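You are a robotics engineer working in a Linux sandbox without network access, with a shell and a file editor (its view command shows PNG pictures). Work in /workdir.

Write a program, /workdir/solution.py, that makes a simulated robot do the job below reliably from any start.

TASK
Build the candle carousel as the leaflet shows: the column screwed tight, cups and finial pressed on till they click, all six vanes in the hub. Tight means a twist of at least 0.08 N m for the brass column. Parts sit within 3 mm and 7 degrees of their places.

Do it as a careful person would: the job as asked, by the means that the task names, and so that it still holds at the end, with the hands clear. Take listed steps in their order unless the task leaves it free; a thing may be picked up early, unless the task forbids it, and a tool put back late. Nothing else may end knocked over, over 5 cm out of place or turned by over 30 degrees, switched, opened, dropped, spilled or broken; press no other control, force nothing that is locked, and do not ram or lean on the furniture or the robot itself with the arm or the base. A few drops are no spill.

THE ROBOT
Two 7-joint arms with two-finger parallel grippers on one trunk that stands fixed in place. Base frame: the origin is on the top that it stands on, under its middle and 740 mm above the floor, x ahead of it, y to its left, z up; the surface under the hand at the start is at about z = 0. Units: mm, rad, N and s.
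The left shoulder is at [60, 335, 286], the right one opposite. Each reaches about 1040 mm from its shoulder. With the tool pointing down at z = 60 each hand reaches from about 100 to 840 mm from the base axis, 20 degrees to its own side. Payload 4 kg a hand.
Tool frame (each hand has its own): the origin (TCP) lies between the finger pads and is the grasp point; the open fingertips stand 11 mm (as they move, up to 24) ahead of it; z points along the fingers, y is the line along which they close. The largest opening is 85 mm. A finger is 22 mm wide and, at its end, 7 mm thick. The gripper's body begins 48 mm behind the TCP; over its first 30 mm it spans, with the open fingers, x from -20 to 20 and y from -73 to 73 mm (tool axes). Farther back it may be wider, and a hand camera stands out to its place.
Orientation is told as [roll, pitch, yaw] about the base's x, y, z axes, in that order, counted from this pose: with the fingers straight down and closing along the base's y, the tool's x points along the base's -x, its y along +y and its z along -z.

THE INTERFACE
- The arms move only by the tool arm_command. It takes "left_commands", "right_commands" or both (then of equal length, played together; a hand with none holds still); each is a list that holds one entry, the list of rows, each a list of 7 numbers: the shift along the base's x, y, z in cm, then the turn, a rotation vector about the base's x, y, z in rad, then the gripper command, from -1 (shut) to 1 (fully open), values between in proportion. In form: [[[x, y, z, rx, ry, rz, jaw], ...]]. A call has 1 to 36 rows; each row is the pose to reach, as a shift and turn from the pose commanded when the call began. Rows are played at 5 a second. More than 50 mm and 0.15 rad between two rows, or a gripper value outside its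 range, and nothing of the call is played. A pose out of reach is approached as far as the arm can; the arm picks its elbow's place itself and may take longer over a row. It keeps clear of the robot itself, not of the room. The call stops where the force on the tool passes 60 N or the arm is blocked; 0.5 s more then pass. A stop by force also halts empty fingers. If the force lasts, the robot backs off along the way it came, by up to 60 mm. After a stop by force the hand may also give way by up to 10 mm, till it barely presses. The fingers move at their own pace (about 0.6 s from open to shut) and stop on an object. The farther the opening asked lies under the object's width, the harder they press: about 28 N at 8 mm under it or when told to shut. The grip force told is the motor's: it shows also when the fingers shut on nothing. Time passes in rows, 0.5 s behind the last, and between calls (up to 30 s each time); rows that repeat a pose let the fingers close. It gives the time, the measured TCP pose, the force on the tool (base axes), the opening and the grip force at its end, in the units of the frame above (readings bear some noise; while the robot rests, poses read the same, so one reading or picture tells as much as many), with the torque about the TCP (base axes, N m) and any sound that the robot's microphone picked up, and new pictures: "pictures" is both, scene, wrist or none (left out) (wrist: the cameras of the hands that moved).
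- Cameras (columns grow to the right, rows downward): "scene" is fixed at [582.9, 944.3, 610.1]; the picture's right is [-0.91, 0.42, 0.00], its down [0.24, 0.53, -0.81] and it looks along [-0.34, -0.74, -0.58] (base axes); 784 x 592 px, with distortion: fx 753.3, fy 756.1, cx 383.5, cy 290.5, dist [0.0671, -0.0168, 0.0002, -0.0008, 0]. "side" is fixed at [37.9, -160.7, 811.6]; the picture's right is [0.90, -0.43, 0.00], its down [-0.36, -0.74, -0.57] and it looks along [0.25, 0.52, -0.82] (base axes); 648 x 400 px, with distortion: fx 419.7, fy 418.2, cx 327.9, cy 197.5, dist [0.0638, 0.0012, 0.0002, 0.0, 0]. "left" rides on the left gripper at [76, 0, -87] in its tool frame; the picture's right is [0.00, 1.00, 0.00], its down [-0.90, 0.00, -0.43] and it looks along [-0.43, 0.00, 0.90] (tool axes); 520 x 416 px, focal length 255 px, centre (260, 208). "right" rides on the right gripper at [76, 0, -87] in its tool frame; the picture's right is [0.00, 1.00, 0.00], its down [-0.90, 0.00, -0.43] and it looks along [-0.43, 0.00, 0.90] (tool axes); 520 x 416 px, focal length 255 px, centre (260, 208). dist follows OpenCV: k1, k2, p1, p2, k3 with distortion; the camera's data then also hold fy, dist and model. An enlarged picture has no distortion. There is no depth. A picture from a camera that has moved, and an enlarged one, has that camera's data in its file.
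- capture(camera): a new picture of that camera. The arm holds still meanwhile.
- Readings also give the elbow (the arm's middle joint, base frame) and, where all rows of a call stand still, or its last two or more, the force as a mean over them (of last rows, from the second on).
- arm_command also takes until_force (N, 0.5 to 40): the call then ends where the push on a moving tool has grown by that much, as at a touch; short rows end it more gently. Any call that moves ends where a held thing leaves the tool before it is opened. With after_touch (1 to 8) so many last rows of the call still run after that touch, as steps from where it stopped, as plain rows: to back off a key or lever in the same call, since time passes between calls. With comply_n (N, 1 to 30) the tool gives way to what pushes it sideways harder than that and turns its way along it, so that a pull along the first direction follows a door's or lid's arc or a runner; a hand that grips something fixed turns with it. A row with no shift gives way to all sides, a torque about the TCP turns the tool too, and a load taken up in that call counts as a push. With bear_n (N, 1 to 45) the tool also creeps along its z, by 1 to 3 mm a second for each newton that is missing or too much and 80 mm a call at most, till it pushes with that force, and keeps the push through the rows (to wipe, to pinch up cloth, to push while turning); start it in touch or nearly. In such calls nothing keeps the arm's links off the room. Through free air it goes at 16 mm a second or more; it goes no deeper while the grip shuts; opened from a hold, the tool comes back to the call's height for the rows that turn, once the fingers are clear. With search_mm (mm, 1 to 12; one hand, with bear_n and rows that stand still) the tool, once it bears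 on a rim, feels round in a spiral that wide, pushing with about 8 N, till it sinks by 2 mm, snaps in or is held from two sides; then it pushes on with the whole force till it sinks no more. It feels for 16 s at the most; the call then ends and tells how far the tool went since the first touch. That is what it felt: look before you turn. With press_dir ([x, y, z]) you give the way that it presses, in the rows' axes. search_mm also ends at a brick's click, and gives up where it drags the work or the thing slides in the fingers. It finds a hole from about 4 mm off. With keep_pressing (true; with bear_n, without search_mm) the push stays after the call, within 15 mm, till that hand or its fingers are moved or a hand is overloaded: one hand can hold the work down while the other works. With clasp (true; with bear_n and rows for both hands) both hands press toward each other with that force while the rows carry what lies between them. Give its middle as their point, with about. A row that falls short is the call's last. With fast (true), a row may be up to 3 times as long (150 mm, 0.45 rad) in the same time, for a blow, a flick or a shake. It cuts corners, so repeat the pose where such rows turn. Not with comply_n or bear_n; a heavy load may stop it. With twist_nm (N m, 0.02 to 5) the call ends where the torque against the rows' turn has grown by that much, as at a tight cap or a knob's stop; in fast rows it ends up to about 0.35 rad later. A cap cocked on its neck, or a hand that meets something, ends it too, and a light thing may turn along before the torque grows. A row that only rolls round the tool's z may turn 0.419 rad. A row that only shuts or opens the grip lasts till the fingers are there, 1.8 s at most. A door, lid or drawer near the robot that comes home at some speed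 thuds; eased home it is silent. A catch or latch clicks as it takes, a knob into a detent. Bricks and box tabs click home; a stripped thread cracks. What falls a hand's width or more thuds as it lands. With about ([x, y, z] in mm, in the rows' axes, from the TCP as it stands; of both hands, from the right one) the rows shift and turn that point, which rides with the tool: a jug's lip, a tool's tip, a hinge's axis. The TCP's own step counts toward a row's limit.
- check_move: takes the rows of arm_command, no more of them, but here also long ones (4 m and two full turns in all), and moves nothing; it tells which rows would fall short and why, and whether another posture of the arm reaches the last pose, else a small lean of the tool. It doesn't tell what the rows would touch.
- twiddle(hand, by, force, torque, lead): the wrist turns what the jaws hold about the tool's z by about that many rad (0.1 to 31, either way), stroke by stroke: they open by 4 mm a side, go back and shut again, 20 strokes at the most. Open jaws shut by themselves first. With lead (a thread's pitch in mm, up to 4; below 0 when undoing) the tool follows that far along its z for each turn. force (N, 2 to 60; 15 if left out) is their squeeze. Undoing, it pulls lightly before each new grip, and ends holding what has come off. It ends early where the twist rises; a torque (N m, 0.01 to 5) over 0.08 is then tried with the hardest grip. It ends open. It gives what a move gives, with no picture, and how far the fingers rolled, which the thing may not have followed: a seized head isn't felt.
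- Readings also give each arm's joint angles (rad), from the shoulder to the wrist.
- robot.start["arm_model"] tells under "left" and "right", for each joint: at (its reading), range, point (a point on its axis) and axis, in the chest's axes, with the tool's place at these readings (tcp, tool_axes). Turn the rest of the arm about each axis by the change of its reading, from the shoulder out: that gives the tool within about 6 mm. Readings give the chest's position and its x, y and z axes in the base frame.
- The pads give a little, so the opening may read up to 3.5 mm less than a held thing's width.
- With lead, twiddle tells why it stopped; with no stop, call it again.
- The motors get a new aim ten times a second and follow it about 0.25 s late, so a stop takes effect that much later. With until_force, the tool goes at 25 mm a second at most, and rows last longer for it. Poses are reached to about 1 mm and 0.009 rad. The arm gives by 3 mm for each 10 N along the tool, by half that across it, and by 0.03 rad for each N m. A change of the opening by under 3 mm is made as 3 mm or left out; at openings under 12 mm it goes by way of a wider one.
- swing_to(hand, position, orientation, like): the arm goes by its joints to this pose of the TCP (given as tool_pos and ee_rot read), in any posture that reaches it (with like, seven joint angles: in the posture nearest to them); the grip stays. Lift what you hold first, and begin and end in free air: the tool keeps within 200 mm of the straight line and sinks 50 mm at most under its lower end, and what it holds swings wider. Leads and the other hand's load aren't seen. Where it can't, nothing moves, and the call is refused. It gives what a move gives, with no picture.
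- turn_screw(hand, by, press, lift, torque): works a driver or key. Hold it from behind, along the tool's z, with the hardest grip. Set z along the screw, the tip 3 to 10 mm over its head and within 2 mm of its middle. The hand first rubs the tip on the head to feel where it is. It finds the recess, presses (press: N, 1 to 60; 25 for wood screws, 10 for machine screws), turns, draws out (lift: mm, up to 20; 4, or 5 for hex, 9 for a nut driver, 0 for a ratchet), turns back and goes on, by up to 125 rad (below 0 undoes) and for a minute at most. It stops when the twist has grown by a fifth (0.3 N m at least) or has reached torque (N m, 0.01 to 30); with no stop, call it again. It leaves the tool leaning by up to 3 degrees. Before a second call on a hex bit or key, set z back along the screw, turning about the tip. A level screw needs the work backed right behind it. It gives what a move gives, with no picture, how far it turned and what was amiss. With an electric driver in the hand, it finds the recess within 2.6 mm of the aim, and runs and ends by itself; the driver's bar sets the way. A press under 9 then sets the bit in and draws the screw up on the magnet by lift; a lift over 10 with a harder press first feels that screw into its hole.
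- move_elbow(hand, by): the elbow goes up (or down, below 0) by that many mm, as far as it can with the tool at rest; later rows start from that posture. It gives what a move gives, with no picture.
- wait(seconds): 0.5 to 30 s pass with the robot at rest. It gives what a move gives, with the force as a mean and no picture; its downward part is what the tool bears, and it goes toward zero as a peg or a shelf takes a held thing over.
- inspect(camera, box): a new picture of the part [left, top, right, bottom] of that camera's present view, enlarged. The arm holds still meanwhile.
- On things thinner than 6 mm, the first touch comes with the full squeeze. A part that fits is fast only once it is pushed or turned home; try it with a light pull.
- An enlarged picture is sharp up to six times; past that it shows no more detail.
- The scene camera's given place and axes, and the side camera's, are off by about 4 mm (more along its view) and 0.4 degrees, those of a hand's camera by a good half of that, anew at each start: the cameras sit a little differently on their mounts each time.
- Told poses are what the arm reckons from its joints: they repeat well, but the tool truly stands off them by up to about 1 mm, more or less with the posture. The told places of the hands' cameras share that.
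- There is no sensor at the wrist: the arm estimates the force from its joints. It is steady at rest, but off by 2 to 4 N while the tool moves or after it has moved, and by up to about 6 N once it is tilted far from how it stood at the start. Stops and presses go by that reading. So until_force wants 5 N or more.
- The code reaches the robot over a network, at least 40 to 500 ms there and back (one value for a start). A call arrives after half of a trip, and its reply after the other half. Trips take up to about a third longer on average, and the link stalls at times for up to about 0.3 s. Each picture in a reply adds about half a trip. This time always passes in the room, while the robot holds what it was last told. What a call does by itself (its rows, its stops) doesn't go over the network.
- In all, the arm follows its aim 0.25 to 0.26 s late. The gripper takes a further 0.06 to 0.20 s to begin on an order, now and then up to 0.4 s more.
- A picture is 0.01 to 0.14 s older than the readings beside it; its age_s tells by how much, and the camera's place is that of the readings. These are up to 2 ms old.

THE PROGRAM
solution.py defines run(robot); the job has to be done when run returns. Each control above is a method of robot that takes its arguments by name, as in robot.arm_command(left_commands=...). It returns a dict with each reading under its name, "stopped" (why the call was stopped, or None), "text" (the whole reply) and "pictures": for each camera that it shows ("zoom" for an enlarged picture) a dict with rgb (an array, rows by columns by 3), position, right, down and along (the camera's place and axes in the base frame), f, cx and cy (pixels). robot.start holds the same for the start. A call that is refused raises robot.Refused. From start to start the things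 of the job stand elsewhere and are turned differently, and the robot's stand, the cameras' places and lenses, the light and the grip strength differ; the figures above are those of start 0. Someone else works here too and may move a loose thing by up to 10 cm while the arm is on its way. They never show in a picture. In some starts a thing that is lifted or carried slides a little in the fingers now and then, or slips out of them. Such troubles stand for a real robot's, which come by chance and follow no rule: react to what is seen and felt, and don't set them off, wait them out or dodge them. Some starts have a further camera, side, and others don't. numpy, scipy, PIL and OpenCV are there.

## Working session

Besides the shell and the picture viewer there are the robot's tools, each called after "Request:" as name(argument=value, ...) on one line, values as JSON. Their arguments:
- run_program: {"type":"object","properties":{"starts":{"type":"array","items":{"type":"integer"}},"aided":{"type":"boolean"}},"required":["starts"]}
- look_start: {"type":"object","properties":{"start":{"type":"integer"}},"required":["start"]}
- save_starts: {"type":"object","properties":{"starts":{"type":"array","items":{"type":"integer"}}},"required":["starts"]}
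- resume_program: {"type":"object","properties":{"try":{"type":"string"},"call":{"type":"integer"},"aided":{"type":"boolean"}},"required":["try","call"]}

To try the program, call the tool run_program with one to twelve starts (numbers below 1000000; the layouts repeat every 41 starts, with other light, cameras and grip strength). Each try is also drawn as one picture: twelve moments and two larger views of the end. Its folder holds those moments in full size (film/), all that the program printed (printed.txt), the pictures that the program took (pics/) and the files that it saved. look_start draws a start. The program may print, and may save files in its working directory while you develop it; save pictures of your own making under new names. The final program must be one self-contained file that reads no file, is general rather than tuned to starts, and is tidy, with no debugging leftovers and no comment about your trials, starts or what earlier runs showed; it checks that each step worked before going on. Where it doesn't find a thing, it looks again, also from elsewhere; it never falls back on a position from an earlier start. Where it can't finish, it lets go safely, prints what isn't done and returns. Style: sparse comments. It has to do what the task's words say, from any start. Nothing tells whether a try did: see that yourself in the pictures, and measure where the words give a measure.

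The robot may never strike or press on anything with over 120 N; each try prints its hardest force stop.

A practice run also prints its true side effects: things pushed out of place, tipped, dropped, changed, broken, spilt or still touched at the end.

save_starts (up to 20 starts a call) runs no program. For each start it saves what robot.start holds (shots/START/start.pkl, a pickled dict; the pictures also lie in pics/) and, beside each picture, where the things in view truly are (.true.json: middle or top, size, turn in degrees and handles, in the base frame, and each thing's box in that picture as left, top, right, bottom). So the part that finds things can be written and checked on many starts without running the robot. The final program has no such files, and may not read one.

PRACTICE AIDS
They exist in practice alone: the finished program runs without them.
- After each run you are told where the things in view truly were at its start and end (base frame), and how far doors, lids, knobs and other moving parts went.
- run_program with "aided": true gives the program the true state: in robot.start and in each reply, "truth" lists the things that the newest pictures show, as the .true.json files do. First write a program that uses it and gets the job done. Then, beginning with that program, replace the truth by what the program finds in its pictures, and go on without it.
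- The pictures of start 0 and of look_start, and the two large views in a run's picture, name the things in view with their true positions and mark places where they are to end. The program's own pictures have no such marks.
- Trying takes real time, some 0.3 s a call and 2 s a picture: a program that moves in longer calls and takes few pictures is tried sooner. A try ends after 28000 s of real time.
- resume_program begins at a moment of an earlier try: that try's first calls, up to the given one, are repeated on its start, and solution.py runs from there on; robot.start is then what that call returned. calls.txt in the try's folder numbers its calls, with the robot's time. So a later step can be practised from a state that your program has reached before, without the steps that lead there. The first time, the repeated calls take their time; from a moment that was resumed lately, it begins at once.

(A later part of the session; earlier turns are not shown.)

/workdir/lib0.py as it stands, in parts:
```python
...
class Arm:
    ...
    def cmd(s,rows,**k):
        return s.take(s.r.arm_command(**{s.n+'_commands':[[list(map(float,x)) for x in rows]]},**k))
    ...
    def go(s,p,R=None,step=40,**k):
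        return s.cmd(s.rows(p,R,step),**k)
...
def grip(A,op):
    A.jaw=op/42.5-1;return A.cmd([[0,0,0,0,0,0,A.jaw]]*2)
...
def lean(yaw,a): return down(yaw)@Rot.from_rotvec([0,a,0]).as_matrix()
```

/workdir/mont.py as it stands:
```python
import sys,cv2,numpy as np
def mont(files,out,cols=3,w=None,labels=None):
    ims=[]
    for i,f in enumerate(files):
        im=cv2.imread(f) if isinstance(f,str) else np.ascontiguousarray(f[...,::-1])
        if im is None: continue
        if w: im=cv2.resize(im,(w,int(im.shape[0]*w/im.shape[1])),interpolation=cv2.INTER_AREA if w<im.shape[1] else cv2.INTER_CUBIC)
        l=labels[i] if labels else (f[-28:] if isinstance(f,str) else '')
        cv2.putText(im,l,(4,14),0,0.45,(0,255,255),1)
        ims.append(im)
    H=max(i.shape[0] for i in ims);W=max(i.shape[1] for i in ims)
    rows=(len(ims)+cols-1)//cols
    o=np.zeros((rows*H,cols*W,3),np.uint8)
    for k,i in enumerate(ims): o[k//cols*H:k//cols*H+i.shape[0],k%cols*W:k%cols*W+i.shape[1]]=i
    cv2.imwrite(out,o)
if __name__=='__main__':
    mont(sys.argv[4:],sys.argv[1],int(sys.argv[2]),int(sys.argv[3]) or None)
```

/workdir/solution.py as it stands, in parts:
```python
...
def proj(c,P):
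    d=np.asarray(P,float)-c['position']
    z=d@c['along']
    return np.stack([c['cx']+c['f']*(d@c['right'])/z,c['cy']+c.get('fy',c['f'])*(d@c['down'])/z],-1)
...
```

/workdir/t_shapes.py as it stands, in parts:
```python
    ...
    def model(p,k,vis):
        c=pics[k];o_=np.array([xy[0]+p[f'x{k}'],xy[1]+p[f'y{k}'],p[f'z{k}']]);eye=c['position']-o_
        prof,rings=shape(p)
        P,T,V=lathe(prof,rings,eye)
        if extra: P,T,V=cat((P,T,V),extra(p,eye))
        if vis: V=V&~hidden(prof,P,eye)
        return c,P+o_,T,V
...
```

```bash
mkdir -p /workdir/src; cd /workdir
cat > src/a_shapes.py <<'E'
"""Builds the candle carousel: column, cups, candles, hub, finial, vanes.

Every part is a union of convex pieces. The same model serves to find the part by its
colour, to measure it by its edges, and to keep the hands clear of it. Units: mm, rad, N.
"""
from functools import lru_cache
from itertools import product

import cv2
import numpy as np
from numpy.linalg import inv, norm
from scipy.spatial import ConvexHull, cKDTree
from scipy.spatial.transform import Rotation

DEG = np.pi / 180
UP = np.array([0., 0., 1.])


# ---------------------------------------------------------------- poses

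def frame(origin=(0, 0, 0), axes=np.eye(3)):
    T = np.eye(4)
    T[:3, :3], T[:3, 3] = axes, origin
    return T


def shift(x=0, y=0, z=0):
    return frame((x, y, z))


def turn(x=0, y=0, z=0):
    return frame(axes=Rotation.from_rotvec([x, y, z]).as_matrix())


def apply(T, points):
    return np.asarray(points, float) @ T[:3, :3].T + T[:3, 3]


def unit(v):
    return v / (norm(v, axis=-1, keepdims=True) + 1e-12)


def wrap(angle, period=2 * np.pi):
    return (angle + period / 2) % period - period / 2


def bearing(v):
    return np.arctan2(v[1], v[0])


def tilt(T):
    return np.arccos(np.clip(T[2, 2], -1, 1))


def apart(A, B):
    return norm(A[:2, 3] - B[:2, 3])


def between(a, b):
    """The shortest rotation vector that takes direction a to direction b."""
    axis = np.cross(a, b)
    return unit(axis) * np.arctan2(norm(axis), a @ b)


def upright(T):
    return shift(*T[:3, 3]) @ turn(*between(T[:3, 2], UP)) @ frame(axes=T[:3, :3])


FINGERS_DOWN = turn(y=np.pi)


# ---------------------------------------------------------------- shapes

def ring(radius, z, count=None):
    a = np.linspace(0, 2 * np.pi, count or int(11 * np.sqrt(radius)) + 4, endpoint=False)
    return np.c_[radius * np.cos(a), radius * np.sin(a), np.full(len(a), z)]


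def lathe(*profile):
    count = len(ring(max(r for r, _ in profile), 0))
    return np.vstack([ring(r, z, count) for r, z in profile])


def box(xs, ys, zs):
    return np.array(list(product(xs, ys, zs)), float)


def loop(points):
    points = np.asarray(points, float)
    return np.stack([points, np.roll(points, -1, 0)], 1)


def creases(corners):
    """The twelve edges of a box."""
    return np.array([corners[[i, i | bit]] for i in range(8) for bit in (1, 2, 4) if not i & bit])


def along(segments, lengths, step):
    """Evenly spaced points on segments, and the segment that each lies on."""
    ends = np.cumsum(lengths)
    s = np.arange(step / 2, ends[-1], step)
    k = np.searchsorted(ends, s)
    t = ((ends[k] - s) / lengths[k])[:, None]
    return segments[k, 0] * t + segments[k, 1] * (1 - t), k


class Shape:
    """Convex pieces, and the lines that show on them besides their outlines."""

    def __init__(self, name, colour, pieces, lines=(), period=0):
        self.name, self.colour, self.pieces, self.period = name, colour, pieces, period
        self.lines = np.concatenate([np.zeros((0, 2, 3)), *lines])
        self.planes = [np.unique(ConvexHull(p).equations.round(4), axis=0) for p in pieces]
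        self.corners = np.vstack(pieces)
        self.middle = (self.corners.min(0) + self.corners.max(0)) / 2
        self.size = norm(self.corners - self.middle, axis=1).max()

    def gap(self, points):
        """How far the points lie outside; an underestimate near corners."""
        return np.min([(points @ p[:, :3].T + p[:, 3]).max(1) for p in self.planes], 0)

    @lru_cache(None)
    def skin(self):
        low, high = self.corners.min(0), self.corners.max(0)
        step = max(3, self.size / 11)
        grid = box(*[np.linspace(a, b, int((b - a) / step) + 2) for a, b in zip(low, high)])
        gap = self.gap(grid)
        outline = self.corners[np.unique((self.corners / 3).round(), axis=0, return_index=True)[1]]
        for piece in self.pieces:
            edges = piece[ConvexHull(piece).simplices[:, :2]]
            outline = np.vstack([outline, along(edges, norm(edges[:, 0] - edges[:, 1], axis=1), step)[0]])
        points = np.vstack([outline, grid[(gap < .1) & (gap > -step)]])
        return points[np.unique((points / step).round(), axis=0, return_index=True)[1]]

    def hides(self, points, eye):
        hidden = np.zeros(len(points), bool)
        for planes in self.planes:
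            height = points @ planes[:, :3].T + planes[:, 3] + .35
            rate = (eye - points) @ planes[:, :3].T + 1e-9
            cross = -height / rate
            enter = np.where(rate < 0, cross, 0).max(1)
            leave = np.where(rate > 0, cross, 1).min(1)
            hidden |= np.maximum(enter, 0) < leave
        return hidden


class Thing:
    def __init__(self, shape, pose):
        self.shape, self.pose = shape, pose

    @property
    def middle(self):
        return apply(self.pose, self.shape.middle)

    def skin(self):
        return apply(self.pose, self.shape.skin())


SOCKETS = [turn(z=k * 120 * DEG) @ shift(56.8, 0, 15) for k in range(3)]
SLOTS = [turn(z=k * 60 * DEG) @ shift(19, 0, 3) for k in range(6)]
SLOT_MOUTH = [(-6.75, -3.26, 19), (6.75, -3.26, 19), (6.75, 3.26, 19), (-6.75, 3.26, 19)]

BASE = Shape('base', 'green', [lathe((75, 0), (75, 19), (74, 20)), lathe((2.85, 20), (2.85, 30))],
             [loop(ring(74.5, 19.6))] + [loop(apply(s, ring(12.35, 5))) for s in SOCKETS], 120 * DEG)
COLUMN = Shape('column', 'gold', [lathe((14, 0), (14, 12), (7, 20.5)), lathe((7, 20.5), (7, 118)),
                                  lathe((2.5, 118), (2.5, 138), (.5, 141))],
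               [loop(ring(14, 12)), loop(ring(7, 118))])
CUP = Shape('cup', 'gold', [lathe((11, 0), (11, 23)), lathe((14, 23.2), (14, 24))],
            [loop(ring(14, 24)), loop(ring(7.7, 24))])
CANDLE = Shape('candle', 'red', [lathe((6.5, 0), (6.5, 53), (3, 57))])
HUB = Shape('hub', 'red', [lathe((28, 0), (28, 22)), lathe((8, 22), (8, 27)), lathe((4, 27), (4, 34), (3, 35))],
            [loop(ring(28, 22)), loop(ring(8, 27))] + [loop(apply(s, SLOT_MOUTH)) for s in SLOTS], 60 * DEG)
FINIAL = Shape('finial', 'gold', [lathe((7.1, 0), (9.1, 3), (10.05, 7), (9.85, 11), (9.2, 16), (7.3, 21),
                                        (5, 26), (2.8, 30), (.6, 32))])


def pad_tip(opening):
    """How far the fingertips stand ahead of the TCP."""
    return 24.2 + 57.15 * (np.sqrt(1 - (opening / 114.3 - .103) ** 2) - .9947)


@lru_cache(None)
def pads(opening):
    tip = pad_tip(opening)
    both = [box((-11, 11), (s * opening / 2, s * (opening / 2 + 6.5)), (tip - 38, tip)) for s in (1, -1)]
    return Shape('pads', None, both, [creases(b) for b in both])


@lru_cache(None)
def hand(opening):
    tip, half = pad_tip(opening), opening / 2
    pieces = list(pads(opening).pieces)
    for s in (1, -1):
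        knuckle = box((-20, 20), (s * (half + 3), s * (half + 30)), (tip - 47, tip - 42))
        pieces += [np.vstack([box((-8, 8), (s * (half + 6), s * (half + 13)), (tip - 6.5,)),
                              box((-14, 14), (s * (half + 6), s * (half + 21)), (tip - 42,))]),
                   np.vstack([knuckle, box((-20, 20), (s * 5, s * (65 + half / 5)), (-75, -60))])]
    pieces += [box((-32, 32), (-50, 50), (-100, -72)), box((-20, 20), (-20, 20), (-75, -48)),
               box((-56, 42), (-42, 42), (-150, -85)), box((40, 98), (-16, 16), (-120, -83)),
               box((-50, 80), (-50, 50), (-175, -145)), box((-55, 55), (-55, 55), (-330, -175))]
    return Shape('hand', None, pieces)
E
cat > src/b_sight.py <<'E'


# ---------------------------------------------------------------- pictures

class Picture:
    def __init__(self, data, offset=(0, 0, 0)):
        self.rgb = np.asarray(data['rgb'], np.float32)
        self.eye = np.asarray(data['position'], float) + offset
        axes = np.array([data['right'], data['down'], data['along']], float).T
        self.axes = Rotation.from_matrix(axes).as_matrix()
        self.focal = np.array([data['f'], data.get('fy', data['f'])], float)
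        self.centre = np.array([data['cx'], data['cy']], float) - HALF
        self.extent = np.array(self.rgb.shape[1::-1])
        if np.any(data.get('dist', 0)):
            K = frame(axes=np.diag([*self.focal, 1]))[:3, :3]
            K[:2, 2] = self.centre
            self.rgb = cv2.undistort(self.rgb, K, np.asarray(data['dist'], float))
        self.cover = []

    def project(self, points):
        local = (np.asarray(points, float) - self.eye) @ self.axes
        return self.centre + self.focal * local[..., :2] / np.maximum(local[..., 2:], 1)

    def rays(self, pixels):
        flat = (np.asarray(pixels, float) - self.centre) / self.focal
        return np.concatenate([flat, np.ones_like(flat[..., :1])], -1) @ self.axes.T

    def at_height(self, pixels, z):
        rays = self.rays(pixels)
        return self.eye + rays * (z - self.eye[2]) / np.minimum(rays[..., 2:], -1e-3)

    def scale(self, point):
        """Pixels to the millimetre at that point."""
        return self.focal[0] / max((point - self.eye) @ self.axes[:, 2], 1)

    def shows(self, points, others=(), margin=3):
        pixels = self.project(points)
        seen = ((pixels > margin) & (pixels < self.extent - 1 - margin)).all(1)
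        for thing in [*self.cover, *others]:
            back = inv(thing.pose)
            seen[seen] = ~thing.shape.hides(apply(back, points[seen]), apply(back, self.eye))
        return seen

    @cached_property
    def edgels(self):
        """Edge points to a fraction of a pixel, in a tree over place and direction."""
        smooth = cv2.GaussianBlur(self.rgb, (0, 0), 1.3)
        gx, gy = (cv2.Sobel(smooth, cv2.CV_32F, *order, scale=1 / 8) for order in ((1, 0), (0, 1)))
        xx, xy, yy = (gx * gx).sum(2), (gx * gy).sum(2), (gy * gy).sum(2)
        angle = np.arctan2(2 * xy, xx - yy) / 2
        strength = np.sqrt((xx + yy + np.hypot(2 * xy, xx - yy)) / 2)
        strength /= np.sqrt(cv2.GaussianBlur(self.rgb.mean(2), (0, 0), 12) + 15)
        level = strength * 200 / max(np.percentile(strength, 35), 1e-2)
        dx, dy = (np.clip(level * part(angle), -3e4, 3e4).astype(np.int16) for part in (np.cos, np.sin))
        rows, cols = np.nonzero(cv2.Canny(dx, dy, 440, 760, L2gradient=True))
        a = angle[rows, cols]
        normals, places = np.c_[np.cos(a), np.sin(a)], np.c_[cols, rows].astype(float)
        back, here, ahead = (map_coordinates(strength, (places + k * normals).T[::-1], order=1) for k in (-1, 0, 1))
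        places += normals * np.clip((back - ahead) / np.minimum(2 * (back - 2 * here + ahead), -1e-9), -1, 1)[:, None]
        return places, np.c_[np.cos(2 * a), np.sin(2 * a)]

    @lru_cache(8)
    def tree(self, reach):
        places, senses = self.edgels
        return cKDTree(np.c_[places / reach, senses * 1.4])

    def match(self, pixels, normals, reach):
        """How well edges of the right direction lie within reach (0 to 1), and which."""
        senses = np.stack([normals[..., 0] ** 2 - normals[..., 1] ** 2, 2 * normals.prod(-1)], -1)
        senses = np.broadcast_to(senses, pixels.shape)
        miss, index = self.tree(reach).query(np.concatenate([pixels / reach, senses * 1.4], -1),
                                             distance_upper_bound=1)
        return 1 - np.minimum(miss, 1) ** 2, index

    def outlines(self, thing):
        for piece in thing.shape.pieces:
            pixels = self.project(apply(thing.pose, piece)).astype(np.float32)
            order = cv2.convexHull(pixels, returnPoints=False)[:, 0]
            yield piece[order], pixels[order]

    def edges(self, thing, others=(), step=4):
        """Points on the thing's visible edges, in its own frame, and their normals in the picture."""
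        segments = np.concatenate([thing.shape.lines] + [loop(rim) for rim, _ in self.outlines(thing)])
        spans = np.diff(self.project(apply(thing.pose, segments)), axis=1)[:, 0]
        lengths = norm(spans, axis=1) + 1e-9
        points, k = along(segments, lengths, max(min(step, lengths.sum() / 150), lengths.sum() / 900))
        seen = self.shows(apply(thing.pose, points), [thing, *others])
        return points[seen], unit(spans[k][seen])[:, ::-1] * [1, -1]


def nudge(pose, change):
    return pose @ shift(*change[:3]) @ turn(*change[3:])


def agreement(picture, thing, others=()):
    """The share of the thing's edges that the picture bears out."""
    points, normals = picture.edges(thing, others)
    reach = max(1.5, round(.6 * picture.scale(thing.middle), 1))
    return picture.match(picture.project(apply(thing.pose, points)), normals, reach)[0].sum() / (len(points) + 10)


def sweep(picture, thing, others, spread):
    """The best place on a grid in the thing's own axes."""
    points, normals = picture.edges(thing, others, 8)
    step = max(max(spread) / 8, .5)
    grid = box(*[np.arange(-int(s / step), int(s / step) + 1) * step for s in spread])
    keep = slice(None, None, len(points) // 150 + 1)
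    pixels = picture.project(apply(thing.pose, points[keep] + grid[:, None]))
    reach = max(2, round(1.2 * step * picture.scale(thing.middle)))
    score = picture.match(pixels, normals[keep], reach)[0].sum(1) * (1 - .1 * norm(grid, axis=1) / (max(spread) + 1))
    return thing.pose @ shift(*grid[score.argmax()])


def refine(views, sigma, reaches=(1.6, 1.1, .8, .6, .6)):
    """The change of pose that lays the edges best; views holds (picture, thing, others)."""
    change, sigma = np.zeros(6), np.maximum(sigma, 1e-5)
    steps = np.diag([.1] * 3 + [.002] * 3)
    for reach in reaches:
        rows, sides = [np.diag(1 / sigma)], [-change / sigma]
        for picture, thing, others in views:
            pose = nudge(thing.pose, change)
            points, normals = picture.edges(Thing(thing.shape, pose), others)
            scale = picture.scale(thing.middle)
            pixels = picture.project(apply(pose, points))
            fit, index = picture.match(pixels, normals, max(2, round(reach * scale, 1)))
            points, normals, pixels, index, fit = (v[fit > 0] for v in (points, normals, pixels, index, fit))
            slopes = [((picture.project(apply(nudge(thing.pose, change + s), points)) - pixels) * normals).sum(1)
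                      / s.sum() for s in steps]
            weight = fit / (.6 * scale)
            rows.append(np.array(slopes).T * weight[:, None])
            sides.append(((picture.edgels[0][index] - pixels) * normals).sum(1) * weight)
        change += np.linalg.lstsq(np.vstack(rows), np.concatenate(sides), rcond=None)[0]
    return change


def measure(picture, thing, others=(), spread=(5, 5, 0), sigma=(5, 5, .5, 0, 0, .2), spin=False):
    """The thing fitted to the picture from its present pose, and how well it agrees."""
    shape, sigma = thing.shape, np.array(sigma, float)
    sigma[5] *= bool(shape.period)
    found = Thing(shape, sweep(picture, thing, others, spread))
    if spin and shape.period:
        found.pose = nudge(found.pose, refine([(picture, found, others)], sigma * [1, 1, 1, 1, 1, 0], (1.6, 1)))
        turns = [Thing(shape, found.pose @ turn(z=a))
                 for a in np.arange(-shape.period / 2, shape.period / 2, 1 / shape.size)]
        found = max(turns, key=lambda t: agreement(picture, t, others))
    found.pose = nudge(found.pose, refine([(picture, found, others)], sigma))
    return found.pose, agreement(picture, found, others)
E
sed -i 's/^from functools import lru_cache/from functools import cached_property, lru_cache/; s/^from scipy.spatial import ConvexHull, cKDTree/from scipy.ndimage import map_coordinates\nfrom scipy.spatial import ConvexHull, cKDTree/; s/^DEG = np.pi \/ 180/HALF = 0.\nDEG = np.pi \/ 180/' src/a_shapes.py
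cat > dev.py <<'E'
import glob,pickle,json,time
for _f in sorted(glob.glob('/workdir/src/[a-d]_*.py')): exec(compile(open(_f).read(),_f,'exec'))
from mont import mont
np.set_printoptions(precision=2,suppress=True,linewidth=160)
def draw(pic,things,others=(),k=2,edgels=False):
    im=cv2.resize((255*(pic.rgb/255.)**.65).astype(np.uint8),None,fx=k,fy=k,interpolation=cv2.INTER_CUBIC)
    def dot(u,c,r): cv2.circle(im,tuple(np.round(((u+.5)*k-.5)*16).astype(int).tolist()),r,c,-1,cv2.LINE_AA,4)
    if edgels:
        for u in pic.edgels[0]: dot(u,(255,255,0),6)
    for t in things:
        P,n=pic.edges(t,[o for o in [*things,*others] if o is not t]);uv=pic.project(apply(t.pose,P))
        m=pic.match(uv,n,max(1.5,round(.6*pic.scale(t.middle),1)))[0]
        for u,g in zip(uv,m): dot(u,(0,255,255) if g>.5 else (255,0,255),16)
    return im
E
cat > t1.py <<'E'
from dev import *
ims=[]
for s in range(8):
    v=pickle.load(open(f'runs/010_start{s}/views.pkl','rb'))
    for h in('left','right'):
        res=[];views=[]
        for k in('shut','open'):
            d,p,R,op=v[f'{h}_{k}'];pic=Picture(d);T=frame(p,R)
            th=Thing(pads(round(max(op,0),1)),T)
            views.append((pic,th,[]))
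        t0=time.time()
        pic,th,_=views[0]
        P,q=measure(pic,th,spread=(6,6,0),sigma=(3,3,3,0,0,0));d0=(inv(th.pose)@P)[:3,3]
        for _,t,_ in views: t.pose=t.pose@shift(*d0)
        c=refine(views,(3,3,3,0,0,0),(3,2,1.5,1,.8,.6,.6))
        for _,t,_ in views: t.pose=nudge(t.pose,c)
        print(s,h,d0,round(q,2),d0+c[:3],[round(agreement(p,t),2) for p,t,_ in views],op,round(time.time()-t0,2))
        if s in(0,3) and h=='left': ims+=[draw(p,[t],edgels=True) for p,t,_ in views]
mont(ims,'tmp/m1.png',2,780)
E
python3 t1.py
```

```text
0 left [ 0.5  -0.15  1.14] 0.54 [ 1.11 -0.07  0.45] [np.float64(0.53), np.float64(0.41)] 85.2 0.13
0 right [-2.53  0.18  1.43] 0.58 [-3.08  0.19  2.36] [np.float64(0.58), np.float64(0.13)] 85.2 0.13
1 left [-1.74 -0.49  0.43] 0.47 [-0.13 -0.46 -1.34] [np.float64(0.45), np.float64(0.58)] 85.0 0.13
1 right [-2.77  0.    0.72] 0.58 [-0.47 -0.01 -0.33] [np.float64(0.52), np.float64(0.41)] 85.0 0.14
2 left [-4.19  0.97  0.55] 0.51 [-2.95  0.88 -0.09] [np.float64(0.48), np.float64(0.29)] 85.3 0.13
2 right [-1.35  2.26  0.62] 0.5 [-1.27  2.37  0.49] [np.float64(0.48), np.float64(0.26)] 85.3 0.12
3 left [-4.87  0.94  0.61] 0.53 [-5.16  0.94  0.46] [np.float64(0.52), np.float64(0.14)] 85.3 0.12
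3 right [-3.08 -1.63  1.48] 0.57 [-1.33 -1.63  0.59] [np.float64(0.53), np.float64(0.25)] 85.3 0.12
4 left [-2.73  1.5  -0.05] 0.54 [-2.29  1.5  -0.53] [np.float64(0.54), np.float64(0.23)] 85.2 0.13
4 right [-2.92  1.55  0.44] 0.57 [-2.77  1.56  0.66] [np.float64(0.56), np.float64(0.08)] 85.2 0.12
5 left [-1.79 -0.33  0.32] 0.5 [-3.95 -0.38  2.58] [np.float64(0.49), np.float64(0.29)] 85.2 0.13
5 right [-0.34  1.21  1.01] 0.53 [-0.4   1.22  1.08] [np.float64(0.53), np.float64(0.12)] 85.2 0.13
6 left [ 0.99 -0.2  -3.43] 0.5 [ 0.64 -0.18 -3.2 ] [np.float64(0.5), np.float64(0.07)] 85.1 0.13
6 right [-8.43 -2.72  2.85] 0.4 [-9.55 -2.77  4.11] [np.float64(0.39), np.float64(0.15)] 85.1 0.12
7 left [-3.01 -1.38  1.45] 0.59 [-3.49 -1.39  2.08] [np.float64(0.59), np.float64(0.07)] 85.3 0.13
7 right [-0.12  1.52 -0.94] 0.55 [ 0.55  1.54 -1.66] [np.float64(0.54), np.float64(0.22)] 85.3 0.13
```

View /workdir/tmp/m1.png

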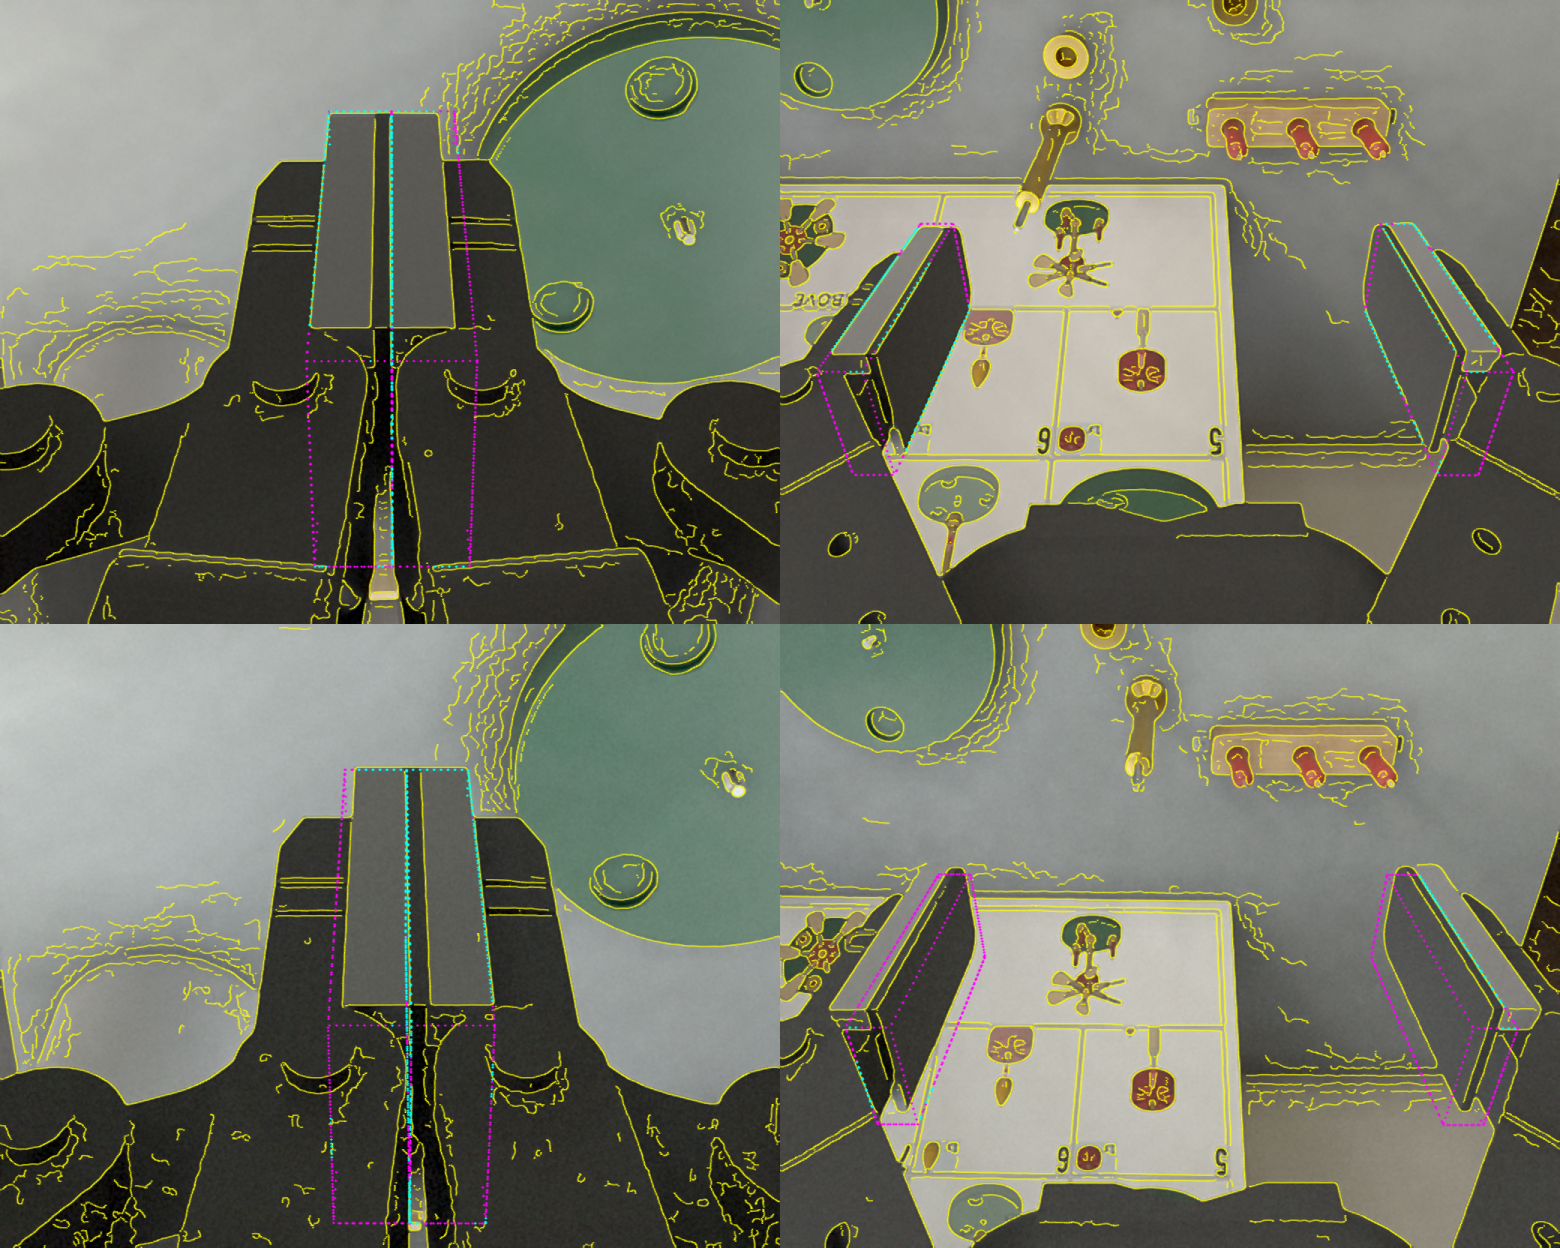

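```bash
cd /workdir; cp lib0.py solution.py; cat >> solution.py <<'E'
def run(robot):
    L=Arm(robot,'left');Rr=Arm(robot,'right');out={}
    truth=robot.start['truth']
    def T(name): return [t for t in truth if name in t['name']]
    def snap(n,A,box):
        r=A.cmd([[0,0,0,0,0,0,A.jaw]]*2);r=robot.inspect(camera=A.n,box=box);out[n]=(r['pictures']['zoom'],A.p,A.R,A.op)
    Y={'left':0.,'right':0.}
    def to(A,p,y1,a=0):
        y0=Y[A.n];n=int(abs(y1-y0)/2.5)+1
        for k in range(1,n+1): A.go(p,lean(y0+(y1-y0)*k/n,a))
        Y[A.n]=y1
    Rr.go((*Rr.p[:2],360));to(Rr,(150,20,300),0)
    B=np.array(T('base')[0]['centre'])*[1,1,0]
    for A,az in((L,np.arctan2(B[1]-330,B[0]-60)),(Rr,np.arctan2(B[1]+330,B[0]-60))):
        to(A,B+[0,0,260],az-1.0);A.jaw=1;snap(A.n+'_open',A,[90,150,430,330]);grip(A,40);snap(A.n+'_mid',A,[150,170,370,346]);grip(A,0);snap(A.n+'_shut',A,[190,190,330,302]);grip(A,85)
        for i,(w,z) in enumerate(((-1.,85),(-2.4,85),(-3.9,85),(-5.3,85),(-5.3,170),(-2.4,170))):
            if i==0: to(A,B+[0,0,260],az+w)
            to(A,B+[0,0,z],az+w);snap(f'{A.n}_b{i}',A,[100,90,420,346] if z<100 else [160,90,360,250])
        if A is L:
            out['full']=(robot.capture(camera='left')['pictures']['left'],A.p,A.R,A.op)
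            A.go(B+[0,0,300]);to(A,(400,560,350),-1.5)
    Rr.go(B+[0,0,260])
    V=np.array([206,98,0.])
    for i,(d,w,z) in enumerate((((-10,10),-3.927,110),((0,0),-2.4,110),((0,0),-.785,120),((0,0),.8,110))):
        to(Rr,V+[*d,200 if i==0 else z],w);to(Rr,V+[*d,z],w);snap(f'v{i}',Rr,[150,90,370,266])
    pickle.dump((out,truth),open('views.pkl','wb'))
E
```

```text
(no output)
```

Request:
run_program(starts=[1,5,6,22], aided=true)

```text
start 1: the program ran to its end; ended at 114 s after 83 calls; force stops 0; side effects: none; picture: runs/014_start1/film.png
truly, at the start (base frame, mm): carousel base middle [304.0, 220.0, 15.0], turned -144.0 degrees; chime candle middle [587.0, 453.0, 36.0], turned -135.0 degrees; chime candle middle [555.0, 421.0, 36.0], turned -135.0 degrees; chime candle middle [523.0, 389.0, 36.0], turned -135.0 degrees; fan hub middle [228.0, 469.0, 18.0], turned -106.0 degrees; fan vane middle [89.0, 215.0, 24.0], turned -45.0 degrees; fan vane middle [51.0, 176.0, 24.0], turned -45.0 degrees; fan vane middle [12.0, 137.0, 24.0], turned -45.0 degrees; fan vane middle [206.0, 98.0, 24.0], turned -45.0 degrees; fan vane middle [167.0, 59.0, 24.0], turned -45.0 degrees; fan vane middle [128.0, 20.0, 24.0], turned -45.0 degrees; brass column middle [454.0, 255.0, 71.0], turned -149.0 degrees; brass cup middle [454.0, 373.0, 12.0], turned -141.0 degrees; brass cup middle [371.0, 367.0, 12.0], turned -154.0 degrees; brass cup middle [488.0, 441.0, 12.0], turned -120.0 degrees; flame finial middle [275.0, 525.0, 16.0], turned -170.0 degrees
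truly, at the end (base frame, mm): carousel base middle [304.0, 220.0, 15.0], turned -144.0 degrees; chime candle middle [587.0, 453.0, 36.0], turned -135.0 degrees; chime candle middle [555.0, 421.0, 36.0], turned -135.0 degrees; chime candle middle [523.0, 389.0, 36.0], turned -135.0 degrees; fan hub middle [228.0, 469.0, 18.0], turned -106.0 degrees; fan vane middle [89.0, 215.0, 24.0], turned -45.0 degrees; fan vane middle [51.0, 176.0, 24.0], turned -45.0 degrees; fan vane middle [12.0, 137.0, 24.0], turned -45.0 degrees; fan vane middle [206.0, 98.0, 24.0], turned -45.0 degrees; fan vane middle [167.0, 59.0, 24.0], turned -45.0 degrees; fan vane middle [128.0, 20.0, 24.0], turned -45.0 degrees; brass column middle [454.0, 255.0, 71.0], turned -149.0 degrees; brass cup middle [454.0, 373.0, 12.0], turned -141.0 degrees; brass cup middle [371.0, 367.0, 12.0], turned -154.0 degrees; brass cup middle [488.0, 441.0, 12.0], turned -120.0 degrees; flame finial middle [275.0, 525.0, 16.0], turned -170.0 degrees

start 5: the program ran to its end; ended at 103 s after 83 calls; force stops 0; side effects: none; picture: runs/014_start5/film.png
truly, at the start (base frame, mm): carousel base middle [320.0, 250.0, 15.0], turned -146.0 degrees; chime candle middle [587.0, 453.0, 36.0], turned -135.0 degrees; chime candle middle [555.0, 421.0, 36.0], turned -135.0 degrees; chime candle middle [523.0, 389.0, 36.0], turned -135.0 degrees; fan hub middle [297.0, 480.0, 18.0], turned -143.0 degrees; fan vane middle [89.0, 215.0, 24.0], turned -45.0 degrees; fan vane middle [51.0, 176.0, 24.0], turned -45.0 degrees; fan vane middle [12.0, 137.0, 24.0], turned -45.0 degrees; fan vane middle [206.0, 98.0, 24.0], turned -45.0 degrees; fan vane middle [167.0, 59.0, 24.0], turned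 -45.0 degrees; fan vane middle [128.0, 20.0, 24.0], turned -45.0 degrees; brass column middle [483.0, 340.0, 71.0], turned -110.0 degrees; brass cup middle [254.0, 426.0, 12.0], turned -97.0 degrees; brass cup middle [437.0, 480.0, 12.0], turned -171.0 degrees; brass cup middle [409.0, 429.0, 12.0], turned -151.0 degrees; flame finial middle [285.0, 555.0, 16.0], turned -97.0 degrees
truly, at the end (base frame, mm): carousel base middle [320.0, 250.0, 15.0], turned -146.0 degrees; chime candle middle [587.0, 453.0, 36.0], turned -135.0 degrees; chime candle middle [555.0, 421.0, 36.0], turned -135.0 degrees; chime candle middle [523.0, 389.0, 36.0], turned -135.0 degrees; fan hub middle [297.0, 480.0, 18.0], turned -143.0 degrees; fan vane middle [89.0, 215.0, 24.0], turned -45.0 degrees; fan vane middle [51.0, 176.0, 24.0], turned -45.0 degrees; fan vane middle [12.0, 137.0, 24.0], turned -45.0 degrees; fan vane middle [206.0, 98.0, 24.0], turned -45.0 degrees; fan vane middle [167.0, 59.0, 24.0], turned -45.0 degrees; fan vane middle [128.0, 20.0, 24.0], turned -45.0 degrees; brass column middle [483.0, 340.0, 71.0], turned -110.0 degrees; brass cup middle [254.0, 426.0, 12.0], turned -97.0 degrees; brass cup middle [437.0, 480.0, 12.0], turned -171.0 degrees; brass cup middle [409.0, 429.0, 12.0], turned -151.0 degrees; flame finial middle [285.0, 555.0, 16.0], turned -97.0 degrees

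start 6: the program ran to its end; ended at 116 s after 83 calls; force stops 0; side effects: none; picture: runs/014_start6/film.png
truly, at the start (base frame, mm): carousel base middle [318.0, 265.0, 15.0], turned -127.0 degrees; chime candle middle [587.0, 453.0, 36.0], turned -135.0 degrees; chime candle middle [555.0, 421.0, 36.0], turned -135.0 degrees; chime candle middle [523.0, 389.0, 36.0], turned -135.0 degrees; fan hub middle [297.0, 471.0, 18.0], turned -145.0 degrees; fan vane middle [89.0, 215.0, 24.0], turned -45.0 degrees; fan vane middle [51.0, 176.0, 24.0], turned -45.0 degrees; fan vane middle [12.0, 137.0, 24.0], turned -45.0 degrees; fan vane middle [206.0, 98.0, 24.0], turned -45.0 degrees; fan vane middle [167.0, 59.0, 24.0], turned -45.0 degrees; fan vane middle [128.0, 20.0, 24.0], turned -45.0 degrees; brass column middle [440.0, 370.0, 71.0], turned -128.0 degrees; brass cup middle [509.0, 326.0, 12.0], turned -102.0 degrees; brass cup middle [435.0, 518.0, 12.0], turned -147.0 degrees; brass cup middle [532.0, 470.0, 12.0], turned -122.0 degrees; flame finial middle [323.0, 530.0, 16.0], turned -158.0 degrees
truly, at the end (base frame, mm): carousel base middle [318.0, 265.0, 15.0], turned -127.0 degrees; chime candle middle [587.0, 453.0, 36.0], turned -135.0 degrees; chime candle middle [555.0, 421.0, 36.0], turned -135.0 degrees; chime candle middle [523.0, 389.0, 36.0], turned -135.0 degrees; fan hub middle [297.0, 471.0, 18.0], turned -145.0 degrees; fan vane middle [89.0, 215.0, 24.0], turned -45.0 degrees; fan vane middle [51.0, 176.0, 24.0], turned -45.0 degrees; fan vane middle [12.0, 137.0, 24.0], turned -45.0 degrees; fan vane middle [206.0, 98.0, 24.0], turned -45.0 degrees; fan vane middle [167.0, 59.0, 24.0], turned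 -45.0 degrees; fan vane middle [128.0, 20.0, 24.0], turned -45.0 degrees; brass column middle [440.0, 370.0, 71.0], turned -128.0 degrees; brass cup middle [509.0, 326.0, 12.0], turned -102.0 degrees; brass cup middle [435.0, 518.0, 12.0], turned -147.0 degrees; brass cup middle [532.0, 470.0, 12.0], turned -122.0 degrees; flame finial middle [323.0, 530.0, 16.0], turned -158.0 degrees

start 22: the program ran to its end; ended at 98 s after 83 calls; force stops 0; side effects: none; picture: runs/014_start22/film.png
truly, at the start (base frame, mm): carousel base middle [323.0, 252.0, 15.0], turned -114.0 degrees; chime candle middle [587.0, 453.0, 36.0], turned -135.0 degrees; chime candle middle [555.0, 421.0, 36.0], turned -135.0 degrees; chime candle middle [523.0, 389.0, 36.0], turned -135.0 degrees; fan hub middle [328.0, 467.0, 18.0], turned -162.0 degrees; fan vane middle [89.0, 215.0, 24.0], turned -45.0 degrees; fan vane middle [51.0, 176.0, 24.0], turned -45.0 degrees; fan vane middle [12.0, 137.0, 24.0], turned -45.0 degrees; fan vane middle [206.0, 98.0, 24.0], turned -45.0 degrees; fan vane middle [167.0, 59.0, 24.0], turned -45.0 degrees; fan vane middle [128.0, 20.0, 24.0], turned -45.0 degrees; brass column middle [485.0, 312.0, 71.0], turned -114.0 degrees; brass cup middle [246.0, 411.0, 12.0], turned -117.0 degrees; brass cup middle [421.0, 347.0, 12.0], turned -136.0 degrees; brass cup middle [438.0, 481.0, 12.0], turned -158.0 degrees; flame finial middle [501.0, 469.0, 16.0], turned -135.0 degrees
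truly, at the end (base frame, mm): carousel base middle [323.0, 252.0, 15.0], turned -114.0 degrees; chime candle middle [587.0, 453.0, 36.0], turned -135.0 degrees; chime candle middle [555.0, 421.0, 36.0], turned -135.0 degrees; chime candle middle [523.0, 389.0, 36.0], turned -135.0 degrees; fan hub middle [328.0, 467.0, 18.0], turned -162.0 degrees; fan vane middle [89.0, 215.0, 24.0], turned -45.0 degrees; fan vane middle [51.0, 176.0, 24.0], turned -45.0 degrees; fan vane middle [12.0, 137.0, 24.0], turned -45.0 degrees; fan vane middle [206.0, 98.0, 24.0], turned -45.0 degrees; fan vane middle [167.0, 59.0, 24.0], turned -45.0 degrees; fan vane middle [128.0, 20.0, 24.0], turned -45.0 degrees; brass column middle [485.0, 312.0, 71.0], turned -114.0 degrees; brass cup middle [246.0, 411.0, 12.0], turned -117.0 degrees; brass cup middle [421.0, 347.0, 12.0], turned -136.0 degrees; brass cup middle [438.0, 481.0, 12.0], turned -158.0 degrees; flame finial middle [501.0, 469.0, 16.0], turned -135.0 degrees
```

```bash
cd /workdir; cat >> dev.py <<'E'
import copy
def moved(pic,T,c):
    """camera changed by c (tool axes: shift mm, turn deg)"""
    pic.edgels;q=copy.copy(pic);R=T[:3,:3]
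    q.eye=pic.eye+R@c[:3];q.axes=Rotation.from_rotvec(R@np.radians(c[3:])).as_matrix()@pic.axes
    return q
def segs(pic,t):
    S=np.concatenate([t.shape.lines]+[loop(r) for r,_ in pic.outlines(t)]);return pic.project(apply(t.pose,S))
def bundle(model,par,prior,reaches=(3,2,1.4,1,.7,.5,.4,.4),quiet=False):
    free=list(prior);x0=np.array([par[k] for k in free],float);x=x0.copy();sg=np.array([prior[k] for k in free])
    mk=lambda x:model({**par,**dict(zip(free,x))})
    for reach in reaches:
        obs=[]
        for pic,t,o in mk(x):
            P,n=pic.edges(t,o);uv=pic.project(apply(t.pose,P));sc=pic.scale(t.middle)
            f,i=pic.match(uv,n,max(1.5,round(reach*sc,1)));ok=f>0
            obs.append((uv[ok],n[ok],pic.edgels[0][i[ok]],f[ok]/sc/.4))
        def res(x):
            r=[]
            for (pic,t,o),(uv,n,q,w) in zip(mk(x),obs):
                S=segs(pic,t);d=S[:,1]-S[:,0];L=norm(d,axis=1)+1e-9;d/=L[:,None]
                e=uv[:,None]-S[:,0];u=np.clip((e*d).sum(2),0,L);k=(norm(e-u[...,None]*d,axis=2)+3*abs(n@d.T)).argmin(1)
                m=d[k][:,::-1]*[1,-1];m*=np.sign((m*n).sum(1))[:,None]
                r.append(((q-S[k,0])*m).sum(1)*w)
            return np.concatenate(r+[(x-x0)/sg])
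        r=res(x);J=np.array([(res(x+np.eye(len(x))[i]*.01)-r)/.01 for i in range(len(x))]).T
        J[(abs(J)>60).any(1)&(np.arange(len(r))<len(r)-len(x))]=0
        x=x-np.linalg.lstsq(J,r,rcond=None)[0]
    out={**par,**dict(zip(free,x))}
    if not quiet: print('rms %.3f'%(.4*np.median(abs(r))),' '.join(f'{k}={out[k]:.2f}' for k in free))
    return out
CAM=['tx','ty','tz','rx','ry','rz']
E
cat > t2.py <<'E'
from dev import *
# pixel convention: zoom vs full
v,truth=pickle.load(open('runs/014_start1/views.pkl','rb'))
z,f=v['left_b5'][0],v['full'][0]
print({k:z[k] for k in('f','cx','cy')},{k:f[k] for k in('f','cx','cy')},z['rgb'].shape,np.abs(z['along']-f['along']).max())
k=f['f']/z['f']
for H in(0,.5,-.5):
    u,w=np.meshgrid(np.arange(z['rgb'].shape[1]),np.arange(z['rgb'].shape[0]))
    a=cv2.remap(f['rgb'].mean(2).astype(np.float32),((u-z['cx']+H)*k+f['cx']-H).astype(np.float32),((w-z['cy']+H)*k+f['cy']-H).astype(np.float32),cv2.INTER_CUBIC)
    b=cv2.GaussianBlur(z['rgb'].mean(2).astype(np.float32),(0,0),2)
    W=np.eye(2,3,dtype=np.float32);cv2.findTransformECC(a,b,W,cv2.MOTION_TRANSLATION);print(H,W[:,2])
E
python3 t2.py
```

```text
{'f': 663.5, 'cx': 260.0, 'cy': 306.8} {'f': 255.2, 'cx': 260.0, 'cy': 208.0} (416, 520, 3) 0.0
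0 [0.16 0.67]
0.5 [-0.64 -0.11]
-0.5 [0.98 1.5 ]
```

```bash
cd /workdir; sed -i '/^HALF/d' src/a_shapes.py; sed -i 's/float) - HALF/float) - .5/' src/b_sight.py
cat > t2.py <<'E'
from dev import *
ims=[];cams={}
for s in(1,5,6,22):
    v,truth=pickle.load(open(f'runs/014_start{s}/views.pkl','rb'))
    b=[t for t in truth if 'base' in t['name']][0]
    for h in('left','right'):
        V=[]
        for i in range(6):
            d,p,R,op=v[f'{h}_b{i}'];pic=Picture(d);T=frame(p,R);pic.cover=[Thing(hand(85),T)];V.append((pic,T))
        B=shift(*b['centre'][:2],0)@turn(z=(b['yaw']-29.5)*DEG)
        # start: mean shift of camera
        D=[]
        for pic,T in V:
            P,q=measure(pic,Thing(BASE,B),spread=(8,8,0),spin=True);D.append(T[:3,:3].T@(B[:3,3]-P[:3,3]))
        D=np.median(D,0)
        par=dict(zip(CAM,[D[0],D[1],0,0,0,0]),bx=0,by=0,bz=0,ba=0,dx=0,dy=0,dz=0)
        def model(p):
            c=np.array([p[k] for k in CAM]);o=[]
            for i,(pic,T) in enumerate(V):
                o.append((moved(pic,T,c),Thing(BASE,shift(p['bx'],p['by'],p['bz'])@(shift(p['dx'],p['dy'],p['dz']) if i>3 else np.eye(4))@B@turn(z=p['ba']*DEG)),[]))
            return o
        print(s,h,end=' ')
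        p=bundle(model,par,dict(tx=3,ty=3,tz=3,rx=.25,ry=.25,rz=.25,bx=2,by=2,bz=.4,ba=2,dx=.1,dy=.1,dz=.1))
        cams[s,h]=np.array([p[k] for k in CAM])
        if s==1 and h=='left': ims+=[draw(a,[t]) for a,t,_ in model(p)][::3]
        if s==6 and h=='right': ims+=[draw(a,[t]) for a,t,_ in model(p)][1::3]
pickle.dump(cams,open('tmp/cams.pkl','wb'))
mont(ims,'tmp/m1.png',2,700)
E
time python3 t2.py
```

```text
1 left rms 0.000 tx=-1.10 ty=1.27 tz=0.00 rx=0.00 ry=0.00 rz=0.00 bx=0.00 by=0.00 bz=0.00 ba=0.00 dx=0.00 dy=0.00 dz=0.00
1 right rms 0.000 tx=-1.22 ty=-1.13 tz=0.00 rx=0.00 ry=0.00 rz=0.00 bx=0.00 by=0.00 bz=0.00 ba=0.00 dx=0.00 dy=0.00 dz=0.00
5 left rms 0.000 tx=-1.21 ty=1.30 tz=0.00 rx=0.00 ry=0.00 rz=0.00 bx=0.00 by=0.00 bz=0.00 ba=0.00 dx=0.00 dy=0.00 dz=0.00
5 right rms 0.000 tx=-1.26 ty=-1.15 tz=0.00 rx=0.00 ry=0.00 rz=0.00 bx=0.00 by=0.00 bz=0.00 ba=0.00 dx=0.00 dy=0.00 dz=0.00
6 left rms 0.000 tx=-0.98 ty=1.18 tz=0.00 rx=0.00 ry=0.00 rz=0.00 bx=0.00 by=0.00 bz=0.00 ba=0.00 dx=0.00 dy=0.00 dz=0.00
6 right rms 0.000 tx=-1.10 ty=0.39 tz=0.00 rx=0.00 ry=0.00 rz=0.00 bx=0.00 by=0.00 bz=0.00 ba=0.00 dx=0.00 dy=0.00 dz=0.00
22 left rms 0.000 tx=1.01 ty=1.20 tz=0.00 rx=0.00 ry=0.00 rz=0.00 bx=0.00 by=0.00 bz=0.00 ba=0.00 dx=0.00 dy=0.00 dz=0.00
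22 right rms 0.000 tx=-1.25 ty=1.11 tz=0.00 rx=0.00 ry=0.00 rz=0.00 bx=0.00 by=0.00 bz=0.00 ba=0.00 dx=0.00 dy=0.00 dz=0.00
real	0m16.746s
user	0m16.825s
sys	0m0.160s
```

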